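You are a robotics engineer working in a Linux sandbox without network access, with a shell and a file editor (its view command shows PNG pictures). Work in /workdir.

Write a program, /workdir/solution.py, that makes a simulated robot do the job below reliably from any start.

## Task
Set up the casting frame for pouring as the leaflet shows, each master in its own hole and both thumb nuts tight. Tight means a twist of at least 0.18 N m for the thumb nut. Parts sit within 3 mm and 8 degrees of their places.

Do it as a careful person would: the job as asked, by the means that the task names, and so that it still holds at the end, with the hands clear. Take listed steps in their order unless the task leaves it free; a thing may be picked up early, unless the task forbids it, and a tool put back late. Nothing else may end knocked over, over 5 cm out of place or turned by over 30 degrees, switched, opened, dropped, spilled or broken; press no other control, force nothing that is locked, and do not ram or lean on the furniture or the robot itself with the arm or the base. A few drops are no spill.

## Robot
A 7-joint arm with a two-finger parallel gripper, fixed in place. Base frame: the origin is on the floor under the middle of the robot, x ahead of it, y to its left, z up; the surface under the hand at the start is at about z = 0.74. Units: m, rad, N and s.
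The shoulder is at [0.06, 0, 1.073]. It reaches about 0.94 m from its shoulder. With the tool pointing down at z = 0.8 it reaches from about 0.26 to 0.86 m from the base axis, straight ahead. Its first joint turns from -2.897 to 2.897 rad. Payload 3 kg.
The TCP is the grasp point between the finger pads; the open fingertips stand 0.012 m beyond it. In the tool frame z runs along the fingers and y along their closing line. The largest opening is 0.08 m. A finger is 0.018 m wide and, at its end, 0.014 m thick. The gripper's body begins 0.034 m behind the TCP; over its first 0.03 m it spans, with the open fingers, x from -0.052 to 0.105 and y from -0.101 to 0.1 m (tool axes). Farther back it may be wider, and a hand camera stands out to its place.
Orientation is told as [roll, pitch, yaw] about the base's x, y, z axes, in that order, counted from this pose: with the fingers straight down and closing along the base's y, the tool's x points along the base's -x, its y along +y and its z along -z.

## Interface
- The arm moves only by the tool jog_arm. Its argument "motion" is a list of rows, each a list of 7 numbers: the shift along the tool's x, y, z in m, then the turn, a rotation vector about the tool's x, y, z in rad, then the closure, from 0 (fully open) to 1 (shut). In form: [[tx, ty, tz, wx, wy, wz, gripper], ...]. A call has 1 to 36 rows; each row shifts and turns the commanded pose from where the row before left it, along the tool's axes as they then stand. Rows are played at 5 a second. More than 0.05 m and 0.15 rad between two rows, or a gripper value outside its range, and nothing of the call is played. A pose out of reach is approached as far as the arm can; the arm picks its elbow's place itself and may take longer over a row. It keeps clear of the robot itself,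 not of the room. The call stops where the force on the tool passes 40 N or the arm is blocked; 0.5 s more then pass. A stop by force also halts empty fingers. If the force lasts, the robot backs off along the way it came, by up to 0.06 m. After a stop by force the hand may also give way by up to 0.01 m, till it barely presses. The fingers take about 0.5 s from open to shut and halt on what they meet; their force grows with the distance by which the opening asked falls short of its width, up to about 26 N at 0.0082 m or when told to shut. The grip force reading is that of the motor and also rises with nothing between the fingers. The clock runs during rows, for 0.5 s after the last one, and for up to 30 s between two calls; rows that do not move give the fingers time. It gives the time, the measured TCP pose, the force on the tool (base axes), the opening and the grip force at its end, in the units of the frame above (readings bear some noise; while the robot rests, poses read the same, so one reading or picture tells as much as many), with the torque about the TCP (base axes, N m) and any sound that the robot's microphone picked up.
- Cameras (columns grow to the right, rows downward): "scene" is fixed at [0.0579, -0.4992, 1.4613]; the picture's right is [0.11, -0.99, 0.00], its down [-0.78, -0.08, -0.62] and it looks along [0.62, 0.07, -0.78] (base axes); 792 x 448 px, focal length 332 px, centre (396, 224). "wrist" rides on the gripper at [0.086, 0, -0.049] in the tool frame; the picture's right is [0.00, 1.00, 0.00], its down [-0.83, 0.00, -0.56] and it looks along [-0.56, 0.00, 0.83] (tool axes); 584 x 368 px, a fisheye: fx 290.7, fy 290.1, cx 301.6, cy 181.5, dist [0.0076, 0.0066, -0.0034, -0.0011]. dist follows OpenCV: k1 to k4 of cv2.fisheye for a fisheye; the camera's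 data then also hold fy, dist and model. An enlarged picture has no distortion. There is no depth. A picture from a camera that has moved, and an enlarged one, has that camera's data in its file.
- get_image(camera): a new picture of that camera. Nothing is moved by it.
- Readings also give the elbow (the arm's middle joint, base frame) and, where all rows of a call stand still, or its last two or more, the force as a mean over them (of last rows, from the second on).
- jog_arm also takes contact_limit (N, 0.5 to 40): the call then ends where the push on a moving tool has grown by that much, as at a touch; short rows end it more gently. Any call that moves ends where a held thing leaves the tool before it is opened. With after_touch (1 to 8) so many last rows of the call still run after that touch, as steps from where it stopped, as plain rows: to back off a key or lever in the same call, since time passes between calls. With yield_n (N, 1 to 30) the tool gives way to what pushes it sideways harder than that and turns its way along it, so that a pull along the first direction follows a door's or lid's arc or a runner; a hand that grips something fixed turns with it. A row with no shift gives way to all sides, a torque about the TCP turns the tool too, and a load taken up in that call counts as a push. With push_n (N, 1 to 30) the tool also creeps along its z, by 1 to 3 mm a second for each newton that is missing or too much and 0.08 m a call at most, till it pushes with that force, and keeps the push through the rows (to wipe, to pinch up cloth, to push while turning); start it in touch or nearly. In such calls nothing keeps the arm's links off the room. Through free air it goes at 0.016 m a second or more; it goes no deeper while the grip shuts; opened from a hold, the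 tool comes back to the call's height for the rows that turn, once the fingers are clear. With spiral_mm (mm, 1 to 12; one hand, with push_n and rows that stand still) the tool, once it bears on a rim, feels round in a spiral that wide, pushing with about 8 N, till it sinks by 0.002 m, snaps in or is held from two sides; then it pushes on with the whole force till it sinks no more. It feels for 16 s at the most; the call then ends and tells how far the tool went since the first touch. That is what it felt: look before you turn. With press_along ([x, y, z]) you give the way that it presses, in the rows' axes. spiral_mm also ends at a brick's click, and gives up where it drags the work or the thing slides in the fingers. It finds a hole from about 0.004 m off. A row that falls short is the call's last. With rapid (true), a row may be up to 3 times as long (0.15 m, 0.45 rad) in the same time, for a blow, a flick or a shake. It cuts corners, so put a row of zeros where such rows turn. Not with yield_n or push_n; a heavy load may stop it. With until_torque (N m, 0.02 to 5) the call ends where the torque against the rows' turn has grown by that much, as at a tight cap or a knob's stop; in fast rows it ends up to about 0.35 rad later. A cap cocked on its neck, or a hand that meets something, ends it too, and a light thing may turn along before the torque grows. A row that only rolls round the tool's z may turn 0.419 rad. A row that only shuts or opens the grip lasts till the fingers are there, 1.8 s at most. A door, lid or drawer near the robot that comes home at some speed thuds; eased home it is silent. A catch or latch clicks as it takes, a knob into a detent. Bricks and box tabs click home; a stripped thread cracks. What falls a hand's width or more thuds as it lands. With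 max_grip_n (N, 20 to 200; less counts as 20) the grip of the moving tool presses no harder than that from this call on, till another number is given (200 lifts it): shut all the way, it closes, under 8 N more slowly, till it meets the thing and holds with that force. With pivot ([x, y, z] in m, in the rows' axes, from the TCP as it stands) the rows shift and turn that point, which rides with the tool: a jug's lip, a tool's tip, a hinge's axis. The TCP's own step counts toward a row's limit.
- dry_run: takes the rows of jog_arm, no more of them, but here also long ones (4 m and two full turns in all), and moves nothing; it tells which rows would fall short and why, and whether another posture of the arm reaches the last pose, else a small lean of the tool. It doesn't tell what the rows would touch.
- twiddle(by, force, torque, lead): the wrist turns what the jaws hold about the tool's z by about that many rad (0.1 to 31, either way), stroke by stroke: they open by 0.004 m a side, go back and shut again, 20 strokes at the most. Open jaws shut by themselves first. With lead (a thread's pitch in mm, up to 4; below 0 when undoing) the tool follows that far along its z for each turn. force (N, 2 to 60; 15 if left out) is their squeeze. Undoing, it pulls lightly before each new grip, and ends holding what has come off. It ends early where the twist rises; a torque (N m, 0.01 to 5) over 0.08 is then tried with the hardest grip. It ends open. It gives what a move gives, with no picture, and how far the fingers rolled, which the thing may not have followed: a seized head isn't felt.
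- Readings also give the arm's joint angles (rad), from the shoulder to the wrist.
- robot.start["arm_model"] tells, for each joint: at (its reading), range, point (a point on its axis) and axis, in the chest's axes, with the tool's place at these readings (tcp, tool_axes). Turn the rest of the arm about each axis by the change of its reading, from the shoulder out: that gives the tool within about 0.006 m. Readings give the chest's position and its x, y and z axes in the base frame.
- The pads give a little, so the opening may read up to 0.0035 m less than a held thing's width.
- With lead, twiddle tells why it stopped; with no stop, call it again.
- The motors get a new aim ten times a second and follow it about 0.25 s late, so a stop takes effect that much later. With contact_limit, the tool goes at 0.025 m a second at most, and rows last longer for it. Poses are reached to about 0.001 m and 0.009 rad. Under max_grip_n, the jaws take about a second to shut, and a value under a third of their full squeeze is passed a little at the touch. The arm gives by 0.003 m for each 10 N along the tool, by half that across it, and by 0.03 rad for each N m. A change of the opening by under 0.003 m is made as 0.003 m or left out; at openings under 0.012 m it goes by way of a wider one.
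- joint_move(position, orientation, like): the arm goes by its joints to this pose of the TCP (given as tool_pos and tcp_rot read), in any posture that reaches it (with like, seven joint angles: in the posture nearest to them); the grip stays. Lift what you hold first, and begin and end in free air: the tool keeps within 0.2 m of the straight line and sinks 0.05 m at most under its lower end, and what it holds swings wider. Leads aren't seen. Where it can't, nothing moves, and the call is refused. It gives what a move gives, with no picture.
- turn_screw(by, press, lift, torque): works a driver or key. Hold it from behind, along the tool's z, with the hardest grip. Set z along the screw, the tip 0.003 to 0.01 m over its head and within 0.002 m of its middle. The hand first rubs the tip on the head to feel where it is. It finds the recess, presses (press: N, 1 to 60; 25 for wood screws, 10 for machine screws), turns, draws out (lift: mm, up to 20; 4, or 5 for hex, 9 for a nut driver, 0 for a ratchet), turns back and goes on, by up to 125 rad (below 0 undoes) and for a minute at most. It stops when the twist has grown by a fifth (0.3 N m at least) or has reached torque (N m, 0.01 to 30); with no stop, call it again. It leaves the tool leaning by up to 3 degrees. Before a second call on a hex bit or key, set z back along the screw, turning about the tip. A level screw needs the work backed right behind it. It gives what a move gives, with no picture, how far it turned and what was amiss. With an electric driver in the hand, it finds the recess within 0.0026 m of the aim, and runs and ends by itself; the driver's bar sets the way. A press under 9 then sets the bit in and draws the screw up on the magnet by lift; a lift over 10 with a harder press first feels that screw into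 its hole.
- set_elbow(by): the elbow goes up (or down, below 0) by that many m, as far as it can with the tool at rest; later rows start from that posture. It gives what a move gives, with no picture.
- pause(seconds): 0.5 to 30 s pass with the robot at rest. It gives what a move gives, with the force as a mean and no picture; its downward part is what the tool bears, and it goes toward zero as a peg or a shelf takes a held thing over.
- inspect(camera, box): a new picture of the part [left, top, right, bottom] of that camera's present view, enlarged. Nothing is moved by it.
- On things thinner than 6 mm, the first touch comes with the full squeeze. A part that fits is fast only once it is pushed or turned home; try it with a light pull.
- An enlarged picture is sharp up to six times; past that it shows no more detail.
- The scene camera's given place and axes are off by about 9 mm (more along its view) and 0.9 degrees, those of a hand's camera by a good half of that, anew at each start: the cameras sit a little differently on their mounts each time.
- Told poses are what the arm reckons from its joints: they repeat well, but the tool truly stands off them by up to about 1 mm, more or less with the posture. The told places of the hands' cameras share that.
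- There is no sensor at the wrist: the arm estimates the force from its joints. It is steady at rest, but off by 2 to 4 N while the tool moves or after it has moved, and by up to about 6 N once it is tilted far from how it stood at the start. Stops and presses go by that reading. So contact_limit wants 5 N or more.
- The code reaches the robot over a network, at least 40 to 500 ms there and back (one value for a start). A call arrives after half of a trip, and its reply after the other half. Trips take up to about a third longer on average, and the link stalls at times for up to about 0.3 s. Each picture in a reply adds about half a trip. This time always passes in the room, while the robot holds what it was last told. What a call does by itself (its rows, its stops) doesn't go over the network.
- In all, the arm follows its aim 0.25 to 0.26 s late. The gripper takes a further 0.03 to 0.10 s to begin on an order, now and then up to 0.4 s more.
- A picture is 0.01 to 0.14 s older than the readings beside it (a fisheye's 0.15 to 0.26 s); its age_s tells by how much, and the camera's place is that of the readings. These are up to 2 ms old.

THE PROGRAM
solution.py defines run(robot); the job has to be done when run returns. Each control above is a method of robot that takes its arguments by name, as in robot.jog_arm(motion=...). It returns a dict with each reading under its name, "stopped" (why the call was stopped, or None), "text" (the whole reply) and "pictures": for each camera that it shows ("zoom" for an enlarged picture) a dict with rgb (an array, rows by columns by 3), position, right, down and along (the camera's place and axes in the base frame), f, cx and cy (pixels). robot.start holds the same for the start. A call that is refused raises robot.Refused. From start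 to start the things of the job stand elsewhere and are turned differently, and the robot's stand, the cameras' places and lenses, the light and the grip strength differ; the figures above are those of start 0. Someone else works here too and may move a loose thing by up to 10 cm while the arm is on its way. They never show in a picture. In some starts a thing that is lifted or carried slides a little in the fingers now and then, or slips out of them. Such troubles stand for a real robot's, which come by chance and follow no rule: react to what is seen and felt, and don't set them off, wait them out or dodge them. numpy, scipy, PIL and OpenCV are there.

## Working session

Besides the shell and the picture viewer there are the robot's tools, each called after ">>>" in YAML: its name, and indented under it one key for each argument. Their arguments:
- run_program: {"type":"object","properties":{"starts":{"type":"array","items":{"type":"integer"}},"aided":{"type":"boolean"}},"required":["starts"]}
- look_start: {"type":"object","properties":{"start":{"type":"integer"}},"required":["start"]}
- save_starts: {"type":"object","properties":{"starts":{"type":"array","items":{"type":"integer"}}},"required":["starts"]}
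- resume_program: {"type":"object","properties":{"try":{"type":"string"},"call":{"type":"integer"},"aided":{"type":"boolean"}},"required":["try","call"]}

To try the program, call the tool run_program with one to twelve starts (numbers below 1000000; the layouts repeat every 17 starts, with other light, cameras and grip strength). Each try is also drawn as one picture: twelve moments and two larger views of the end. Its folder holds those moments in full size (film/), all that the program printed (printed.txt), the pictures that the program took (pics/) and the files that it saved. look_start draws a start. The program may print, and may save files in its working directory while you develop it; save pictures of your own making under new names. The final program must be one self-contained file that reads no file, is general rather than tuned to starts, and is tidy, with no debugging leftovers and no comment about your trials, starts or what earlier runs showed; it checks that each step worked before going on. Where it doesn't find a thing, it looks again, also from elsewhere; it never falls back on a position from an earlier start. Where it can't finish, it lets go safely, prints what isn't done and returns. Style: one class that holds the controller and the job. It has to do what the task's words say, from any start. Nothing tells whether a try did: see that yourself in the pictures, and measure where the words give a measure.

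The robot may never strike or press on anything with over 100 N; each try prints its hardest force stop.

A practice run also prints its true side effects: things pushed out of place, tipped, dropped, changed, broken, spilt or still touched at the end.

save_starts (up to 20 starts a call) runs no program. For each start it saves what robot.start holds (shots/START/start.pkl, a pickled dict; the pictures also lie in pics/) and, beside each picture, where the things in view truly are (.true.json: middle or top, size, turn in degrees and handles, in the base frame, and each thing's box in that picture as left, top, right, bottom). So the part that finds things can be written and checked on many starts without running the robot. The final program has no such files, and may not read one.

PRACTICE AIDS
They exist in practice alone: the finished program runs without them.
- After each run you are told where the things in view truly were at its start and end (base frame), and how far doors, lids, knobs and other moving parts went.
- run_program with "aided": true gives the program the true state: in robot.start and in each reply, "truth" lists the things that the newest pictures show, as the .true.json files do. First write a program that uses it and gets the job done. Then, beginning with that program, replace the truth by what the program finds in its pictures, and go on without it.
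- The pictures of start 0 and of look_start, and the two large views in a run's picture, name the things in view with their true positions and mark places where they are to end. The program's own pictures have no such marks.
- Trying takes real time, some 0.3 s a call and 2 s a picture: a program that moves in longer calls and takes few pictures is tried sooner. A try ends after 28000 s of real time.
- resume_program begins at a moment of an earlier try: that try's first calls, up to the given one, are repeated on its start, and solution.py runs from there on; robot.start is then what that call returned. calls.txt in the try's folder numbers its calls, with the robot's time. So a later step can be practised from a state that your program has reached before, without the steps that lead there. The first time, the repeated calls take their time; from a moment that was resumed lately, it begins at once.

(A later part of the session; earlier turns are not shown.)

```bash
cd /workdir; cat src/f_plan.py
```

```text
    # ---- Planning grasps

    def relief(self, centre, without=None, margins=(2, 6), size=500):
        """Height maps in mm cells of all that stands around a point, widened by a tight and by a roomy margin."""
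        origin = np.r_[centre[:2] - size / 2 * MM, 0]
        heights = np.full((size, size), self.table, np.float32)
        if self.raised is not None:
            cells = (origin[:2] + np.stack(np.meshgrid(np.arange(size), np.arange(size)), -1) * MM - GRID[0, 0, :2]) / CELL
            heights += PLATE_TOP * self.look_up(self.raised, cells, 0)
        things = [(part.pose, part.kind.skin) for part in self.parts if part is not without and part is not self.held]
        for placed, points in [*things, (self.plate, PLATE_SKIN), (self.leaflet, LEAFLET.skin)]:
            if placed is not None:
                points = carry(placed, points)
                cells = np.round((points - origin)[:, :2] / MM).astype(int)
                inside = ((cells >= 0) & (cells < size)).all(1)
                np.maximum.at(heights, (cells[inside, 1], cells[inside, 0]), points[inside, 2].astype(np.float32))
        return origin, [cv2.dilate(heights, cv2.getStructuringElement(cv2.MORPH_ELLIPSE, (2 * margin + 1,) * 2))
                        for margin in margins]

    def clearance(self, points, relief):
        """How high the lowest of each row of points is over the tight and over the roomy map."""
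        origin, maps = relief
        columns, rows = np.moveaxis(np.clip(np.round((points - origin)[..., :2] / MM), 0, len(maps[0]) - 1).astype(int), -1, 0)
        return [(points[..., 2] - heights[rows, columns]).min(-1) for heights in maps]

    def hindrance(self, tools, openings, relief):
        """For hands that come straight down to these poses: 0 with room to spare, more if tight, infinite if they hit."""
        costs = np.zeros(len(tools))
        for first in range(0, len(tools), 200):
            some = slice(first, first + 200)
            points = (HAND + openings[some, None, None] * HAND_TRAVEL) @ tools[some, :3, :3].transpose(0, 2, 1) + tools[some, None, :3, 3]
            tight, roomy = self.clearance(points, relief)
            body = self.clearance(points[:, -len(BODY):], relief)[1]
            squeeze = np.interp(roomy / MM, (0, 1.2, 4), (1.2, 0.4, 0)) + np.interp(body / MM, (2, 9), (0.8, 0))
            costs[some] = np.where((tight > 1.2 * MM) & (body > 2 * MM), squeeze, np.inf)
        return costs

    def effort(self, tools, openings, relief):
        """The hindrance of these tool poses, with a cost for lean and for postures near the arm's limits."""
        costs = self.hindrance(tools, openings, relief)
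        free = np.flatnonzero(np.isfinite(costs) & (tools[:, 2, 2] < 0.1))
        costs[np.setdiff1d(np.arange(len(tools)), free)] = np.inf
        if len(free):
            angles, reached = self.postures(tools[free])
            _, _, axes, points = self.links(angles)
            for aside in -0.06, 0, 0.06:
                reached &= self.clearance(WRIST + (points + aside * axes)[:, 5:6], relief)[1] > 0
            strain = 0.25 * np.abs(angles[:, 6] + 0.3) + 2 * np.maximum(0, 1.0 - angles[:, 3]) + np.arccos(-tools[free, 2, 2].clip(-1, 1))
            costs[free] += np.where(reached, strain, np.inf)
        return costs

    @staticmethod
    def grasp(contact, yaw, pitch, depth, width, cost, lean=0.0, aside=0.0):
        """A grasp in a part's frame that meets the contact point this far beyond and beside the TCP."""
        tool = upright(contact, yaw) @ pose(turn=(0, pitch, 0)) @ pose(turn=(lean, 0, 0)) @ FINGERS_DOWN @ pose((aside, 0, -depth))
        return SimpleNamespace(tool=tool, contact=np.array(contact), width=width, cost=cost + abs(pitch) + 100 * abs(aside))

    @staticmethod
    def bulges(points):
        """Where pads that close along y would meet a figure squarely: the middle, the width and a cost for each place."""
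        found = []
        for level in np.arange(52, 6, -1.5) * MM:
            band = points[np.abs(points[:, 2] - level) < 4 * MM]
            if len(band) < 30:
                continue
            sinkings = [(side * band[:, 1]).max() - side * band[:, 1] for side in (1, -1)]
            left, right = (band[sinking < 0.3 * MM].mean(0) for sinking in sinkings)
            small, large = sorted((sinking < MM).sum() for sinking in sinkings)
            contact, width, skew = (left + right) / 2, left[1] - right[1], norm((left - right)[[0, 2]])
            if width > 10 * MM and skew < 0.3 * width and abs(contact[2] - level) < 2 * MM:
                doubtful = skew > 0.25 * width or large > 2.5 * small
                found.append((contact, width, 6 * skew / width + 6 * MM / width + 4 / small + 3 * doubtful))
        found.sort(key=lambda bulge: bulge[2] > 3)
        distinct = []
        for bulge in found:
            if all(abs(bulge[0][2] - other[0][2]) > 2.5 * MM for other in distinct):
                distinct.append(bulge)
        return distinct

    @staticmethod
    def fits_between(shape, grasp):
        """Whether nothing of a small part meets the fingers before the grasp's contact points do, or meets the palm."""
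        x, y, z = carry(inverse(grasp.tool), shape.skin).T
        between = (np.abs(x) < 10 * MM) & (z < 12.5 * MM)
        return z.min() > -31 * MM and (np.abs(y) - 5 * MM * (z < -7 * MM))[between].max() < grasp.width / 2 + 0.6 * MM

    def figure_grasps(self, shape, yaws, pitches, asides, depths, worst):
        """Grasps whose pads meet a master or a nut at two opposite bulges and nowhere else."""
        grasps = []
        for yaw in np.radians(yaws):
            bulges = self.bulges(carry(upright((0, 0, 0), -yaw * bool(shape.turns)), shape.skin))
            grasps += [self.grasp(carry(upright((0, 0, 0), yaw), contact), yaw, np.radians(pitch), depth * MM, width,
                                  cost + 0.06 * abs(depth - 3), aside=aside * MM)
                       for (contact, width, cost), pitch, aside, depth in product(bulges, pitches, asides, depths)
                       if cost < worst and contact[2] < shape.highest_grip]
        return [grasp for grasp in grasps if self.fits_between(shape, grasp)]

    def wall_grasps(self, shape):
        """Grasps by the faces at the top, and, for a wall that lies flat, by the long edges."""
        top, ways, end = 2 * shape.middle[2], (0, np.pi), (shape.radius - 6 * MM) // (9 * MM)
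        choices = product(np.arange(-end, end + 1) * 9 * MM, ways, np.radians(PITCHES), (0, 4 * MM), (0, -0.06, 0.06))
        return ([self.grasp((x, 0, top - 4 * MM), yaw, pitch, depth, 6 * MM, 25 * abs(x) + 100 * depth + 3 * abs(pitch) + 40 * abs(lean), lean)
                 for x, yaw, pitch, depth, lean in choices]
                + [self.grasp((x * MM, 0, top / 2), yaw, 0, 10.4 * MM, top, abs(x) / 30, lean)
                   for x, yaw, lean in product((0, -15, 15, -30, 30), ways, (-np.pi / 2, np.pi / 2))])

    def grasps(self, part):
        """The grasps for a part. For a small one that lies, they are those whose closing line is about level."""
        shape = part.kind
        level = round(np.degrees(np.arctan2(*part.pose[2, 1::-1]))) if shape.small and tilt_of(part.pose) > 0.5 else None
        if (part.name, level) not in self.known_grasps:
            if shape.family == "wall":
                grasps = self.wall_grasps(shape)
            elif shape.family == "bar":
                choices = product(np.arange(-45, 46, 15) * MM, (0, np.pi), np.radians(PITCHES[:7]), (7.5 * MM, 10 * MM))
                grasps = [self.grasp((x, 0, 6 * MM), yaw, pitch, depth, 20 * MM, 40 * abs(x) + 100 * depth) for x, yaw, pitch, depth in choices]
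            elif level is None:
                grasps = self.figure_grasps(shape, range(0, 360, 15), PITCHES, (0,), (2, 5, 7.5, 9), 3)
            else:
                grasps = [grasp for side in (1, -1) for grasp in self.figure_grasps(
                    shape, level + 90 - 90 * side + np.array([0, -7, 7]), side * np.arange(20, 182, 7), (0, -5.5, 5.5), (3, 7.5, 9.5), 9)]
            self.known_grasps[part.name, level] = grasps
        return self.known_grasps[part.name, level]

    def parking_spots(self, part):
        """Bare places on the table, within easy reach, the roomiest and nearest first."""
        bare = self.bare.copy()
        for other in self.parts:
            if other.pose is not None and other is not self.held:
                columns, rows = np.round((carry(other.pose, other.kind.skin) - GRID[0, 0])[:, :2].T / CELL).astype(int)
                bare[rows.clip(0, len(bare) - 1), columns.clip(0, bare.shape[1] - 1)] = 0
        room = cv2.distanceTransform(bare, cv2.DIST_L2, 5) * CELL
        distance = norm(GRID - SHOULDER)
        merit = np.minimum(room, 0.13) - 0.06 * norm((GRID - part.pose[:3, 3])[..., :2]) - 0.5 * np.maximum(np.abs(distance - 0.58) - 0.1, 0)
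        merit[(room < 35 * MM) | (distance < 0.36) | (distance > 0.76)] = -np.inf
        spots = []
        while len(spots) < 8 and np.isfinite(merit).any():
            spots.append(GRID[np.unravel_index(merit.argmax(), merit.shape)])
            merit[norm(GRID - spots[-1]) < 0.08] = -np.inf
        return spots

    def parking_poses(self, part, attitude):
        """For each parking spot, the poses in which a part would rest there in this attitude, turned all useful ways."""
        shape = part.kind
        attitude = pose(turn=turn_of(attitude)) @ pose(-shape.middle)
        lift = self.table - carry(attitude, shape.corners)[:, 2].min()
        for spot in self.parking_spots(part):
            poses = np.array([upright(spot + lift * UP, yaw) @ attitude for yaw in np.arange(24) * np.pi / 12])
            relief = self.relief(spot, part)
            points = np.array([carry(placed, shape.skin[::7]) for placed in poses])
            free = (self.clearance(points, relief)[1] > -MM) & self.look_up(self.bare, (points - GRID[0, 0])[..., :2] / CELL, 0).all(1)
            if free.any() and tilt_of(attitude) > 0.5:
                counts = self.righting_grasps(part, poses, relief) * free
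                free &= counts >= (0.8 if shape.small else 0.4) * counts.max()
            if free.any():
                yield poses[free], relief

    def righting_grasps(self, part, poses, relief):
        """For each pose of a part on its side, how many grasps from towards its top the arm could make."""
        grasps = [grasp for grasp in self.grasps(part) if grasp.tool[2, 2] < -0.3 and carry(poses[0] @ grasp.tool, HAND[::9])[:, 2].min() > self.table]
        grasps = grasps[::len(grasps) // 60 + 1]
        if not grasps:
            return np.zeros(len(poses))
        tools = np.array([placed @ grasp.tool for placed in poses for grasp in grasps])
        costs = self.effort(tools, np.tile([grasp.width + RELEASE for grasp in grasps], len(poses)), relief)
        return np.isfinite(costs).reshape(len(poses), -1).sum(1)

    def best_pairing(self, grasps, costs, goals, relief):
        """The cheapest grasp and goal with which the hand has room at the goal, or None."""
        order = np.argsort(costs)[:np.isfinite(costs).sum()]
        batch = max(1, 500 // len(goals))
        for first in range(0, len(order), batch):
            some = order[first:first + batch]
            tools = np.array([goal @ grasps[index].tool for index in some for goal in goals])
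            openings = np.repeat([grasps[index].width + RELEASE for index in some], len(goals))
            totals = self.effort(tools, openings, relief).reshape(len(some), -1) + costs[some, None]
            if np.isfinite(totals).any():
                row, column = np.unravel_index(totals.argmin(), totals.shape)
                return grasps[some[row]], goals[column]
        return None

    def grasp_costs(self, part):
        """What each grasp costs where the part is now; those like one that was tried before cost more."""
        grasps = self.grasps(part)
        tools, widths = np.array([grasp.tool for grasp in grasps]), np.array([grasp.width for grasp in grasps])
        overhang = 16 * MM * np.tan(np.arcsin(min(abs(part.pose[2, 1]), 0.85))) * (part.kind.family == "wall")
        openings = np.minimum(widths + RELEASE + MM + 2 * overhang, 0.08)
        costs = self.effort(part.pose @ tools, openings, self.relief(part.pose[:3, 3])) + [grasp.cost for grasp in grasps]
        for tried in part.tried:
            near = norm(np.array([grasp.contact for grasp in grasps]) - tried.contact) < 3 * MM
            costs += 0.4 * (near & (np.abs(tools[:, :3, 1] @ tried.tool[:3, 1]) > 0.93))
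        return costs

    def plan_placing(self, part, costs):
        """A grasp that suits both where the part is and its place in the frame, with that place; or None."""
        shape, grasps, place = part.kind, self.grasps(part), self.plate @ part.place
        twins = np.array([place @ upright((0, 0, 0), spin) for spin in np.linspace(0, 2 * np.pi, shape.turns or 24, endpoint=False)])
        steep = np.array([-grasp.tool[2, 2] for grasp in grasps]) > (0.99 if shape.family == "nut" else 0.8)
        return self.best_pairing(grasps, np.where(steep, costs, np.inf), twins, self.relief(place[:3, 3], part))

    def choose_hinge(self, part):
        """Gives a nut that lies upside down the slightest tilt, towards the side from which the leaning hand gets at it best."""
        def cost(placed):
            part.pose = placed
            return (self.grasp_costs(part) + [20 * (grasp.tool[2, 2] > 0.72) for grasp in self.grasps(part)]).min()

        middle, over = carry(part.pose, part.kind.middle), pose(turn=(0, np.pi - 0.003, 0)) @ pose(-part.kind.middle)
        part.pose = min((upright(middle, yaw) @ over for yaw in np.arange(12) * np.pi / 6), key=cost)

    def rests(self, part):
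        """The attitudes in which a part may be set down, best first, each with the swivel between the pads that it takes."""
        yield np.eye(4), 0
        if part.kind.small:
            yield from ((np.eye(4), swivel) for swivel in np.radians([12, 24, 35]))
        if part.kind.family == "wall" and abs(part.pose[2, 1]) > 0.7:
            yield pose(turn=(0, np.pi / 2, 0)), 0
        if part.kind.small and tilt_of(part.pose) > 1.85:
            hinge = np.cross(part.pose[:3, 2], UP)
            yield pose(turn=hinge / (norm(hinge) + 1e-12) * (tilt_of(part.pose) - 1.72)) @ part.pose, 0
        yield part.pose, 0

    def swivelled(self, grasp, angle):
        """What becomes of a grasp when the part's top swivels towards the hand by this angle."""
        turn = -np.sign(grasp.tool[2, 0]) * angle * grasp.tool[:3, 1]
        return SimpleNamespace(tool=about(grasp.contact, turn) @ grasp.tool, width=grasp.width, first=grasp)

    def plan_parking(self, part, grasps, costs):
        """A grasp and the pose at a roomy spot in which the part is to meet the table; or None."""
        grasps, costs = [grasp for grasp, cost in zip(grasps, costs) if np.isfinite(cost)], costs[np.isfinite(costs)]
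        for attitude, swivel in self.rests(part):
            ends = [self.swivelled(grasp, swivel) for grasp in grasps]
            allowed = [carry(pose(turn=turn_of(attitude)), -end.tool[:3, 2])[2] > -0.1
                       and (swivel == 0 or self.fits_between(part.kind, end)) for end in ends]
            for poses, relief in islice(self.parking_poses(part, attitude), 4 * any(allowed)):
                pairing = self.best_pairing(ends, np.where(allowed, costs, np.inf), poses, relief)
                if pairing:
                    end, goal = pairing
                    return end.first, goal @ end.tool @ inverse(end.first.tool)
        return None

    def free_run(self, points, way, centre, without, longest):
        """How far these points of a thing can slide this way, short of running into something. They may graze it."""
        origin, (heights,) = self.relief(centre, without, margins=(1,))
        cores = origin, [cv2.erode(heights, np.ones((5, 5))) - 2 * MM]
        runs = np.arange(0, longest + 7 * MM, 2 * MM)
        inside = self.clearance((points + runs[:, None, None] * way)[:, :, None], cores)[0] < 0
        blocked = (inside & ~inside[0]).any(1)
        return runs[blocked.argmax()] - 6 * MM if blocked.any() else longest

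    def hooks(self, points, middle, yaw, opening, lowest):
        """Poses of the fingers just behind these points of a thing, from which they would draw it along a heading."""
        along, across, height = carry(inverse(upright((*middle[:2], self.table), yaw)), points).T
        hooks = []
        for aside, lift, pitch in product(np.arange(-120, 121, 15) * MM if opening else [0], np.arange(lowest, height.max(), 4 * MM),
                                          np.radians(PITCHES[::2])):
            met = (np.abs(across - aside) < opening / 2 + 14 * MM) & (height > lift + 2 * MM)
            if met.any():
                behind = ((height - lift) * np.tan(pitch) - along)[met].max() + 7 * MM
                edge = carry(upright((*middle[:2], self.table), yaw), (-behind, aside, lift))
                hooks += [self.grasp(edge, yaw + turn, side * pitch, 12 * MM, opening, 20 * abs(aside) + 80 * lift, aside=side * 9 * MM)
                          for side, turn in ((1, 0), (-1, np.pi))]
        return hooks

    def plan_raking(self, part):
        """A pose behind a loose part, the pull that draws it nearer and into the open, and the fingers' opening; or None.

        The bar on its side is hooked high, so that it tips over.
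        """
        shape = part.kind
        if tilt_of(part.pose) < 0.2 and part.pose[2, 3] > self.table + 3 * MM:
            return None
        tipping = shape.family == "bar" and abs(part.pose[2, 1]) > 0.7
        middle, points = carry(part.pose, shape.middle), carry(part.pose, shape.skin[::len(shape.skin) // 1500 + 1])
        everything, others = self.relief(middle), self.relief(middle, part)
        bare = others[1][0] < self.table + MM
        room = np.minimum((ndimage.distance_transform_edt(bare) - ndimage.distance_transform_edt(~bare)) * MM, 0.04)
        pulls = []
        for yaw in yaw_of(part.pose) + np.radians((90, 270) if tipping else np.arange(0, 360, 15 if shape.small else 90)):
            run = self.free_run(points, heading(yaw), middle, part, 50 * MM)
            ends = points + run * heading(yaw)
            merit = self.look_up(room, (ends - others[0])[:, :2] / MM, 0).mean() - max(0, abs(polar(ends.mean(0))[1] - 0.58) - 0.12)
            if run > 12 * MM:
                pulls.append((merit, yaw, (run + 7 * MM) * heading(yaw)))
        for _, yaw, pull in sorted(pulls, key=lambda pull: -pull[0])[:len(pulls) // 2 + 1]:
            opening = RAKE * (np.ptp(points @ heading(yaw + np.pi / 2)) > 0.1)
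            hooks = self.hooks(points, middle, yaw, opening, (14 if tipping else 3) * MM)
            tools, openings = np.array([hook.tool for hook in hooks]), np.full(len(hooks), opening)
            costs = self.effort(tools, openings, everything) + [hook.cost for hook in hooks]
            for share in 0.2, 0.4, 0.6, 0.8, 1:
                costs += self.hindrance(shifted(tools, share * pull), openings, others) / 5
            if np.isfinite(costs).any():
                return tools[costs.argmin()], pull, opening
        return None

    def sliding_route(self, part):
        """The shifts, in steps of a centimetre, by which a wall that lies gets to where it can be grasped by its edges."""
        shape, middle = part.kind, carry(part.pose, part.kind.middle)
        flat = (upright((*middle[:2], self.table + 3 * MM), yaw_of(part.pose))
                @ pose(turn=(np.sign(part.pose[2, 1]) * np.pi / 2, 0, 0)) @ pose(-shape.middle))
        shifts = np.stack(np.meshgrid(*[np.arange(-30, 31) * 10 * MM] * 2, [0]), -1)[:, :, 0]
        relief = self.relief(middle, part, size=900)
        overlap = (self.clearance((carry(flat, shape.skin[::47]) + shifts[:, :, None])[..., None, :], relief)[0] < -MM).mean(-1)
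        distance = norm((middle + shifts - SHOULDER)[..., :2])
        tolls = np.where(overlap < overlap[30, 30] + 0.015, 1 + 100 * overlap + 100 * np.maximum(0, distance - 0.75), np.inf)
        totals = np.where(norm(shifts) < MM, 0, np.inf)
        for _ in range(70):
            totals = np.minimum(totals, ndimage.minimum_filter(totals, 3) + tolls)
        ends = np.isfinite(totals) & (overlap == 0) & (norm(shifts) > 15 * MM) & (np.abs(distance - 0.58) < 0.2)
        ends &= self.look_up(cv2.dilate(self.bare, np.ones((19, 19))), (middle + shifts - GRID[0, 0])[..., :2] / CELL, 0) > 0
        tools = np.array([flat @ grasp.tool for grasp in self.grasps(part) if (flat @ grasp.tool)[2, 2] < -0.99])
        for maps, cell in product((self.relief(middle, part, (9, 9), 900), relief), np.argwhere(ends)[np.argsort(totals[ends])]):
            if np.isfinite(self.effort(shifted(tools, shifts[tuple(cell)]), np.full(len(tools), 0.08), maps)).sum() >= 3:
                route, totals = [], np.pad(totals, 1, constant_values=np.inf)
                while totals[tuple(cell + 1)] > 0:
                    route.append(shifts[tuple(cell)])
                    cell = cell + np.unravel_index(totals[cell[0]:cell[0] + 3, cell[1]:cell[1] + 3].argmin(), (3, 3)) - 1
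                return route[::-1]
        return []

    def plan_dragging(self, part):
        """A pose of the parted fingertips over a wall that lies, and the shifts along which they are to slide it; or None."""
        shape, route = part.kind, self.sliding_route(part)
        middle = carry(part.pose, shape.middle)
        choices = product((0, -0.4 * shape.radius, 0.4 * shape.radius), (6 * MM, 10 * MM, 14 * MM), np.arange(8) * np.pi / 4, np.radians(PITCHES[:5]))
        presses = [self.grasp(middle + x * part.pose[:3, 0] + lift * UP, yaw_of(part.pose) + yaw, pitch, 12 * MM, RAKE / 2,
                              30 * abs(x) + 20 * lift + 0.3 * abs(np.cos(yaw))) for x, lift, yaw, pitch in choices]
        tools, openings = np.array([press.tool for press in presses]), np.full(len(presses), RAKE / 2)
        costs = self.effort(tools, openings, self.relief(middle)) + [press.cost for press in presses]
        others = self.relief(middle, part, size=900)
        for count in range(2, len(route) + 2, 2):
            further = costs + self.effort(shifted(tools, route[:count][-1]), openings, others) / len(route)
            if not np.isfinite(further).any():
                route = route[:count - 2]
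                break
            costs = further
        return (tools[costs.argmin()], route) if route else None
```

```bash
cd /workdir; cat src/g_job.py
```

```text
    # ---- Moving

    def move(self, path, **options):
        """A jog that must not be stopped."""
        stopped = self.jog(path, **options)
        self.check_hold()
        if stopped:
            raise Setback(f"the arm was stopped: {stopped}")

    def check_hold(self):
        if self.held is not None:
            part, part.pose = self.held, self.tool() @ self.in_hand
            if self.reading["width"] < 2.5 * MM or "left the tool" in (self.reading["stopped"] or ""):
                self.held = part.pose = None
                raise Setback(f"the {part.name} slipped out of the fingers")

    def cruising_height(self, *tools):
        """The TCP's height at which the hand and its load, turned like these poses or as now, pass over studs and parts."""
        points = HAND if self.held is None else np.vstack([HAND, carry(self.in_hand, self.held.kind.corners)])
        hanging = max(-(points @ tool[2, :3]).min() for tool in (self.tool(), *tools))
        tops = [carry(part.pose, part.kind.corners)[:, 2].max() for part in self.parts if part.pose is not None and part is not self.held]
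        return max([self.table + STUD_TOP, *tops]) + 25 * MM + max(hanging, 30 * MM)

    def travel(self, goal):
        """Goes up, round the base and down to a pose in free air."""
        start, end = to_course(self.tool()), to_course(goal)
        courses = [start, start.copy(), end.copy(), end]
        height = self.cruising_height(*map(from_course, np.linspace(start, end, 9)))
        for course in courses[1:3]:
            course[2] = max(course[2], height)
        if abs(end[0] - start[0]) > 0.12 or abs(end[5] - start[5]) > 0.3:
            courses[2:2] = [np.minimum(course, [9, 0.72 - 0.2 * np.sin(max(course[4], 0)), 9, 9, 9, 9]) for course in courses[1:3]]
        path = []
        for a, b in zip(courses, courses[1:]):
            length = abs(b[0] - a[0]) * max(a[1], b[1]) + norm((b - a)[1:3])
            count = int(np.ceil(max(length, (abs(b[5] - a[5] + b[0] - a[0]) + norm((b - a)[3:5])) / 3.2) / 0.04))
            path += [from_course(a + (b - a) * (index + 1) / count) for index in range(count)]
        self.move(path, rest=2)
        for remedy in "jog", "joints", "jog":
            miss = inverse(goal) @ self.tool()
            twisted = self.held is None and abs(self.reading["joint angles"][2]) > 1.3
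            if norm(miss[:3, 3]) < 4 * MM and norm(turn_of(miss)) < 0.03 and not twisted:
                break
            if remedy == "jog":
                self.move([goal], step=0.02, rest=2)
            else:
                self.change_posture(goal)

    def change_posture(self, goal):
        """Goes by the joints to high over a pose, in the usual posture, if the arm can."""
        high = shifted(goal, max(0, self.cruising_height(goal) + 0.05 - goal[2, 3]) * UP)
        self.jog([shifted(self.tool(), max(0, high[2, 3] - self.tool()[2, 3]) * UP)])
        with suppress(self.robot.Refused):
            self.reading = self.robot.joint_move(
                position=high[:3, 3].tolist(), like=self.postures([high])[0][0].tolist(),
                orientation=Rotation.from_matrix((high @ FINGERS_DOWN)[:3, :3]).as_euler("xyz").tolist())

    def lower(self, goal, limit=8):
        """Comes straight down to a pose, mending its line on the way. Tells whether it touched something."""
        for height, step in (25 * MM, 10 * MM), (7 * MM, 4 * MM), (2 * MM, 2 * MM), (0, 1 * MM):
            above = self.tool()[2, 3] - goal[2, 3]
            if above > height + MM or height == 0:
                path = [shifted(goal, max(height, above - 3 * MM) * UP), shifted(goal, height * UP)]
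                stopped = self.jog(path, step=step, contact_limit=limit)
                self.check_hold()
                if stopped:
                    return True
        return False

    def rise(self, by):
        self.move([shifted(self.tool(), by * UP)], step=0.012)

    def withdraw(self):
        self.rise(max(0, self.cruising_height() - self.tool()[2, 3]))

    # ---- Handling

    def open_around(self, tool, width):
        """Opens the fingers beyond a width, as far as there is room at this pose."""
        openings = np.minimum(width + np.array([22, 16, 12, 30, 40, 50, 60, 8]) * MM, 0.08)
        costs = self.hindrance(np.array([tool] * len(openings)), openings, self.relief(tool[:3, 3]))
        self.set_opening(openings[costs.argmin() if np.isfinite(costs).any() else -1])

    def pick(self, part, grasp):
        """Checks from just above that the part is still there, grips it and lifts it."""
        shape, tool = part.kind, part.pose @ grasp.tool
        self.open_around(tool, grasp.width)
        top = carry(part.pose, shape.corners)[:, 2].max()
        self.travel(shifted(tool, (top + 45 * MM - tool[2, 3]) * UP))
        point = carry(part.pose, shape.middle)
        view = self.snap(point, shape.radius + 15 * MM)
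        placed, score = self.fit(shape, [view], [self.cover(view, point, part)], part.pose, (0.7, 0.7, 0.1, 0.1, 0.1, 0.5), coarse=(3,))
        if score < 0.3:
            self.lose(part, "has been moved")
        if self.lower(placed @ grasp.tool) and (self.tool() - placed @ grasp.tool)[2, 3] > 2 * MM:
            raise Setback(f"the hand met something on its way to the {part.name}")
        part.tried.append(grasp)
        self.set_opening(0, max_grip_n=GRIP)
        self.jog([], rest=2)
        if abs(self.reading["width"] + MM - grasp.width) > 4 * MM:
            self.set_opening(max(self.reading["width"], grasp.width) + RELEASE)
            self.lose(part, "is not between the fingers as it should be")
        self.held, self.contact, self.tight = part, grasp.contact, False
        self.in_hand = self.gripped = self.settled(shape, inverse(self.tool()) @ placed)
        stopped = self.jog([shifted(self.tool(), 16 * MM * UP)], step=4 * MM, contact_limit=25)
        self.check_hold()
        if stopped:
            self.release()
            raise Setback(f"the {part.name} does not come free")

    def settled(self, shape, in_hand):
        """A part's pose in the hand once the pads have centred it and squared its flat faces."""
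        if not shape.small:
            across = in_hand[:3, np.abs(in_hand[1, :3]).argmax()]
            in_hand = about(carry(in_hand, self.contact), np.cross(across, [0, np.sign(across[1]), 0])) @ in_hand
        return shifted(in_hand, [0, -carry(in_hand, self.contact)[1], 0])

    def measure_held(self):
        """Measures how the part sits in the fingers: much as it was gripped, unless it has plainly slid."""
        part, shape = self.held, self.held.kind
        point = carry(self.tool() @ self.in_hand, shape.middle)
        view = self.snap(point, shape.radius + 12 * MM) if shape.small else self.snap()
        cover, gripped = self.cover(view, point, part), view.tool @ self.gripped
        if shape.small and self.share_in_view(view, cover, part) < 0.5 * self.share_in_view(view, self.hand_cover(view), part):
            return
        frame = view.tool @ pose(carry(self.gripped, self.contact))
        placed, score = self.fit(shape, [view], [cover], gripped, SMALL_IN_HAND if shape.small else FLAT_IN_HAND, frame, coarse=())
        for drop in (0, 6 * MM) if shape.small and score < 0.85 else ():
            slid, better = self.fit(shape, [view], [cover], shifted(gripped, -drop * UP), SLID_IN_HAND, frame)
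            if better > score + 0.1:
                placed, score = slid, better - 0.08
                self.gripped = inverse(view.tool) @ slid
        if shape.small and score < 0.35:
            raise Setback(f"the {part.name} does not sit in the fingers as it should")
        self.in_hand, part.pose = inverse(view.tool) @ placed, placed

    def release(self):
        """Opens a little, so that the part comes to rest between the fingers, and only then wider."""
        self.held.pose, self.held = self.tool() @ self.in_hand, None
        width = self.reading["width"]
        self.set_opening(width + RELEASE)
        self.jog([], rest=2)
        self.open_around(self.tool(), width)
        self.withdraw()

    def holding_pose(self, goal):
        """The tool's pose for the held part at a goal."""
        shape = self.held.kind
        return (goal if shape.turns else self.nearest_twin(shape, goal, self.tool() @ self.in_hand)) @ inverse(self.in_hand)

    def has_room(self, tool):
        """Whether the hand, as wide open as its load lets it be, fits at this pose."""
        relief = self.relief(tool[:3, 3], margins=(1, 1))
        return np.isfinite(self.effort(shifted(tool, 2 * MM * UP)[None], np.array([self.reading["width"] + 4 * MM]), relief)[0])

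    def set_down(self, goal, checked=True):
        """Puts the held part on the table."""
        self.travel(shifted(goal @ inverse(self.in_hand), 30 * MM * UP))
        if checked:
            self.measure_held()
        tool = goal @ inverse(self.in_hand)
        if checked and not self.has_room(tool):
            raise Setback(f"the hand has no room with the {self.held.name} as it is held")
        if not self.lower(shifted(tool, 3 * MM * UP)):
            self.jog([shifted(tool, -4 * MM * UP)], step=0.7 * MM, contact_limit=5)
        if self.held.kind.small and 0.1 < tilt_of(goal) < 0.7:
            self.stand_up()
        self.release()

    def stand_up(self):
        """Presses the held part, which leans, on the table and draws it upright: it swivels between the pads."""
        tool, corners = self.tool(), self.held.kind.corners
        angle = np.arctan2(tool[2, 0], tool[2, 2]) - np.arctan2(self.in_hand[0, 2], self.in_hand[2, 2])
        leaning = tool @ self.in_hand
        self.in_hand = about(carry(self.in_hand, self.contact), (0, angle, 0)) @ self.in_hand
        standing = tool @ self.in_hand
        draw = (leaning - standing)[:3, 3]
        draw[2] = carry(leaning, corners)[:, 2].min() - carry(standing, corners)[:, 2].min()
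        pressed = shifted(tool, -PRESS * UP)
        self.move([pressed, shifted(pressed, draw), shifted(tool, draw)], step=MM, rest=1)

    def insert(self, goal):
        """Lines the held part up with the plate by sight and lowers it home, trying a little aside where it is stopped."""
        part, place = self.held, inverse(self.plate) @ goal
        entry, slack, push, stride = INSERTIONS.get(part.name, INSERTIONS["master"])
        self.travel(shifted(goal @ inverse(self.in_hand), (max(entry, 40 * MM) + 25 * MM) * UP))
        self.measure_held()
        if not self.track_plate([self.snap(self.plate[:3, 3], 0.2)]):
            raise Setback("the plate is not where it was")
        if not self.has_room(self.holding_pose(self.plate @ place)):
            raise Setback(f"the hand has no room with the {part.name} as it is held")
        for aside in ASIDE:
            if self.lower(shifted(self.holding_pose(self.plate @ place), (entry + 5 * MM) * UP)):
                self.rise(8 * MM)
            self.measure_held()
            self.track_plate([self.snap(self.plate[:3, 3], 0.2)])
            tool = self.holding_pose(self.plate @ place)
            tool = shifted(tool, aside @ [stride * np.cross(UP, tool[:3, 1]), tool[:3, 1] * [1, 1, 0]])
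            if not self.lower(shifted(tool, (entry + MM) * UP), push):
                self.jog([shifted(tool, -8 * MM * UP)], step=1.2 * MM, contact_limit=push)
                self.check_hold()
            if part.pose[2, 3] - (self.plate @ place)[2, 3] < slack:
                return
            self.rise(max(8 * MM, (self.plate @ place)[2, 3] + entry + 9 * MM - part.pose[2, 3]))
        raise Setback(f"the {part.name} does not go home")

    def sight_nut(self, nut):
        """Measures a nut on its stud. Gives the pose in which the upright hand, rolled as now, grips it."""
        view = self.snap(carry(nut.pose, nut.kind.middle), 30 * MM)
        placed, score = self.fit(nut.kind, [view], [self.hand_cover(view)], pose(nut.pose[:3, 3]), (1.5, 1.5, 2, 1, 1, 1), coarse=(4, 2))
        if score < 0.5:
            nut.done = False
            raise Setback("a thumb nut is not seen on its stud")
        nut.pose = placed
        return upright(placed[:3, 3] + 16 * MM * UP, yaw_of(view.tool @ FINGERS_DOWN)) @ FINGERS_DOWN

    def straddle(self, nut):
        """Brings the open fingers down round a nut on its stud."""
        self.withdraw()
        self.set_opening(NUT_OPENING)
        self.travel(upright(nut.pose[:3, 3] + 45 * MM * UP, polar(nut.pose[:3, 3])[0]) @ FINGERS_DOWN)
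        if self.lower(self.sight_nut(nut)):
            raise Setback("the hand met something on its way to a thumb nut")

    def run_down(self, nut):
        """Runs a nut to just over its seat: any further, and it would tip the bar while the other end is free."""
        self.straddle(nut)
        for _ in range(8):
            self.move([self.sight_nut(nut)], step=2 * MM, rest=1)
            gap = nut.pose[2, 3] - (self.plate @ nut.place)[2, 3]
            if gap < 1.6 * MM:
                return
            turn = min(12, (gap - 1.1 * MM) / LEAD * 2 * np.pi)
            self.reading = self.robot.twiddle(by=float(turn), force=15, torque=TIGHT, lead=LEAD / MM)
            jammed = self.reading["stopped"]
            self.set_opening(NUT_OPENING)
            if jammed and gap < 2.5 * MM:
                return
        raise Setback("a thumb nut does not run down its stud")

    def twist_nut(self):
        """Turns the nut between the fingers with the hardest grip, which slips once the nut is tight, and tries it.

        Tells whether the nut then stood the torque at once.
        """
        def rolled(*angles):
            return [centred @ upright((0, 0, 0), angle) for angle in angles]

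        centred = self.tool()
        self.move(rolled(-1.3), rest=1)
        self.set_opening(0, max_grip_n=200)
        self.move(rolled(1.2), rest=1)
        self.set_opening(NUT_OPENING)
        self.move(rolled(-0.6, -0.45), rest=1)
        self.set_opening(0)
        stopped = self.jog(rolled(0.25), step=5 * MM, until_torque=TIGHT) or ""
        self.set_opening(NUT_OPENING)
        return "torque" in stopped

    def tighten_nuts(self):
        """Runs both nuts down and twists them by turns: often enough to close their gaps, and till both stand the torque."""
        nuts = [part for part in self.parts if part.kind.family == "nut"]
        for nut in nuts:
            self.run_down(nut)
        for count in range(1, 9):
            firm = []
            for nut in nuts:
                self.straddle(nut)
                firm.append(self.twist_nut())
            if all(firm) and count >= 3:
                self.tight = True
                return self.withdraw()
        raise Unfinished("the thumb nuts do not stand the torque")

    def rake(self, tool, pull, opening):
        """Sets the fingers down at a pose and draws what stands before them along the table."""
        self.set_opening(opening)
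        self.travel(shifted(tool, 60 * MM * UP))
        if self.lower(tool):
            raise Setback("the hand met something on its way down")
        self.jog([shifted(tool, pull)], step=4 * MM, contact_limit=25)
        self.move([shifted(self.tool(), -5 * MM * pull / norm(pull))], step=2 * MM)
        self.withdraw()

    def drag(self, tool, route):
        """Presses the fingertips on what lies under this pose and slides it along the table."""
        self.set_opening(RAKE / 2)
        self.travel(shifted(tool, 60 * MM * UP))
        if not self.lower(tool):
            self.jog([shifted(tool, -15 * MM * UP)], step=MM, contact_limit=6)
        self.jog([shifted(self.tool(), shift) for shift in route], step=5 * MM, push_n=10, press_along=(-tool[2, :3]).tolist())
        self.withdraw()

    # ---- The job

    def is_home(self, part):
        """Whether a part sits at its place; for a nut it is enough to be on its stud."""
        miss = inverse(self.nearest_twin(part.kind, self.plate @ part.place, part.pose)) @ part.pose
        x, y, z = carry(miss, part.kind.middle) - part.kind.middle
        aside, above, turned = {"nut": (6, 12, 15), "master": (2.6, 2, 6)}.get(part.kind.family, (2.6, 2, 4))
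        return np.hypot(x, y) < aside * MM and -4 * MM < z < above * MM and norm(turn_of(miss)) < np.radians(turned)

    def empty_hand(self):
        """Lifts the hand clear, and sets what it holds down on the table, even if the fingers get there first."""
        self.jog([shifted(self.tool(), max(0, self.cruising_height() - self.tool()[2, 3]) * UP)], step=0.012)
        self.check_hold()
        for short in (2 * MM, 8 * MM, 20 * MM) if self.held is not None else ():
            grasp = SimpleNamespace(tool=inverse(self.in_hand) @ pose(-short * UP), contact=self.contact, width=self.reading["width"] + 2 * MM)
            pairing = self.plan_parking(self.held, [grasp], np.zeros(1))
            if pairing:
                self.set_down(pairing[1], checked=False)
                break
        if self.held is not None:
            raise Unfinished(f"there is no room to set the {self.held.name} down")
        self.set_opening(0.08)

    def draw_plate_near(self):
        """Tows the plate a little by its near stud, if the far stud is beyond the upright hand's reach."""
        near, far = sorted(carry(self.plate, block((-106, 106), (0,), (84,))), key=lambda stud: polar(stud)[1])
        way = (near - far) / norm(near - far)
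        if polar(far)[1] < UPRIGHT_REACH + 8 * MM:
            return
        rim = carry(self.plate, block(np.sign(way @ self.plate[:3, 0]) * np.array([134]), np.arange(-70, 71, 2), (8,)))
        wanted = (polar(far)[1] - UPRIGHT_REACH) / max(-way @ heading(polar(far)[0]), 0.3)
        run = self.free_run(rim, way, near, None, min(wanted, 40 * MM - self.plate_drawn))
        tool = upright(near - 22 * MM * way, np.arctan2(way[1], way[0])) @ FINGERS_DOWN
        tools = np.array([tool, tool @ upright((0, 0, 0), np.pi)])
        costs = self.effort(tools, np.zeros(2), self.relief(near))
        if run > 5 * MM and np.isfinite(costs).any():
            self.plate_drawn += run
            self.rake(tools[costs.argmin()], (run + 9 * MM) * way, 0)
            self.move_plate(shifted(self.plate, run * way))
            if not self.track_plate(self.close_ups(carry(self.plate, PLATE_TOP * UP), 0.14, None)):
                raise Setback("the plate is not where it was drawn to")

    def make_way(self, part, costs):
        """Parks a part for a new grasp, or parks a neighbour that is in the way, or draws the part into the open."""
        def distance(other):
            return norm(carry(part.pose, part.kind.skin) - carry(other.pose, other.kind.middle)).min()

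        if self.park(part, costs):
            return
        flat = part.kind.family == "wall" and abs(part.pose[2, 1]) > 0.7
        drawing = self.plan_dragging(part) if flat else self.plan_raking(part)
        neighbours = [other for other in self.parts if not other.done and other.pose is not None and other is not part
                      and distance(other) < 0.07 and (part.kind.small and other.kind.small or not drawing)]
        for other in sorted(neighbours, key=distance):
            self.locate(other)
            if self.park(other, self.grasp_costs(other)):
                return
        if not drawing:
            raise Setback(f"there is no way to grasp the {part.name}")
        (self.drag if flat else self.rake)(*drawing)
        part.pose, self.unsure = shifted(part.pose, drawing[1][-1] if flat else drawing[1]), True

    def park(self, part, costs):
        """Takes a part to a roomy spot. Tells whether there was a way to."""
        pairing = self.plan_parking(part, self.grasps(part), costs)
        if pairing:
            self.pick(part, pairing[0])
            self.set_down(pairing[1])
        return bool(pairing)

    def advance(self, part):
        """Measures a part, and either finds it at its place or takes it one move further."""
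        part.moves += 1
        if part.moves > MOST_MOVES:
            raise Unfinished(f"the {part.name} could not be put in its place")
        if part.pose is None:
            raise Setback(f"the {part.name} was not found")
        if part.step < 3:
            self.draw_plate_near()
        self.locate(part)
        part.done = self.is_home(part)
        if part.done:
            return
        if part.kind.family == "nut" and tilt_of(part.pose) > 3.03:
            self.choose_hinge(part)
        costs = self.grasp_costs(part)
        pairing = self.plan_placing(part, costs)
        if pairing is None:
            return self.make_way(part, costs)
        self.pick(part, pairing[0])
        self.insert(pairing[1])
        self.release()

    def review(self):
        """Looks the frame over and takes back as not done what is plainly in view but not at its place.

        From the short walls on, each step's parts lock in all earlier ones, and vouch for them by being at their places.
        """
        views = self.close_ups(carry(self.plate, 50 * MM * UP), 0.13, None)
        if not self.track_plate(views):
            raise Setback("the plate is not where it was")
        done = [part for part in self.parts if part.done]
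        latest = max((part.step for part in done), default=0)
        for part in [part for part in done if part.step == latest or latest < 3]:
            covers = [self.cover(view, carry(part.pose, part.kind.middle), part) for view in views]
            if sum(self.share_in_view(view, hidden, part) > 0.6 for view, hidden in zip(views, covers)) > 1:
                start = self.nearest_twin(part.kind, self.plate @ part.place, part.pose)
                start = shifted(start, (part.kind.family == "nut") * (part.pose - start)[2, 3] * UP)
                placed, score = self.fit(part.kind, views, covers, start, (1.5, 1.5, 1.5, 1, 1, 2), coarse=(3,))
                part.pose = placed if score > 0.4 else part.pose
                part.done = score > 0.4 and self.is_home(part)

    def proceed(self):
        """Does what the job needs next. Tells whether the job is finished."""
        if self.unsure:
            self.empty_hand()
            self.survey()
            self.unsure, self.reviewed = False, -1 if any(part.done for part in self.parts) else 1
        part = next((part for part in self.parts if not part.done), None)
        progress = len(STEPS) + self.tight if part is None else part.step
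        if progress > self.reviewed:
            self.review()
            self.reviewed = max(progress, 1)
        elif part is not None:
            self.advance(part)
        elif not self.tight:
            self.tighten_nuts()
        else:
            return True
        return False

    def stand_clear(self):
        """Lets go of what is still held, on the table if there is room, and lifts the open hand."""
        try:
            self.empty_hand()
        except (Setback, Unfinished):
            if self.held is not None:
                self.jog([shifted(self.tool(), (self.table - self.tool()[2, 3]) * UP)], step=4 * MM, contact_limit=6)
                self.held = None
                self.set_opening(self.reading["width"] + RELEASE)
        self.jog([shifted(self.tool(), max(0, self.table + 0.22 - self.tool()[2, 3]) * UP)], step=0.012, rest=2)

    def work(self):
        try:
            for _ in range(MOST_SETBACKS):
                try:
                    while not self.proceed():
                        pass
                    print("The casting frame is set up.")
                    break
                except Setback as setback:
                    print(f"Trying again: {setback}.")
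                    self.unsure = True
            else:
                raise Unfinished("there were too many setbacks")
        except Unfinished as reason:
            left = [f"placing the {part.name}" for part in self.parts if not part.done] + ["tightening the nuts"] * (not self.tight)
            print(f"Stopped, since {reason}. Not done: {', '.join(left) or 'the last check'}.")
        self.stand_clear()


def run(robot):
    FrameSetter(robot).work()
```

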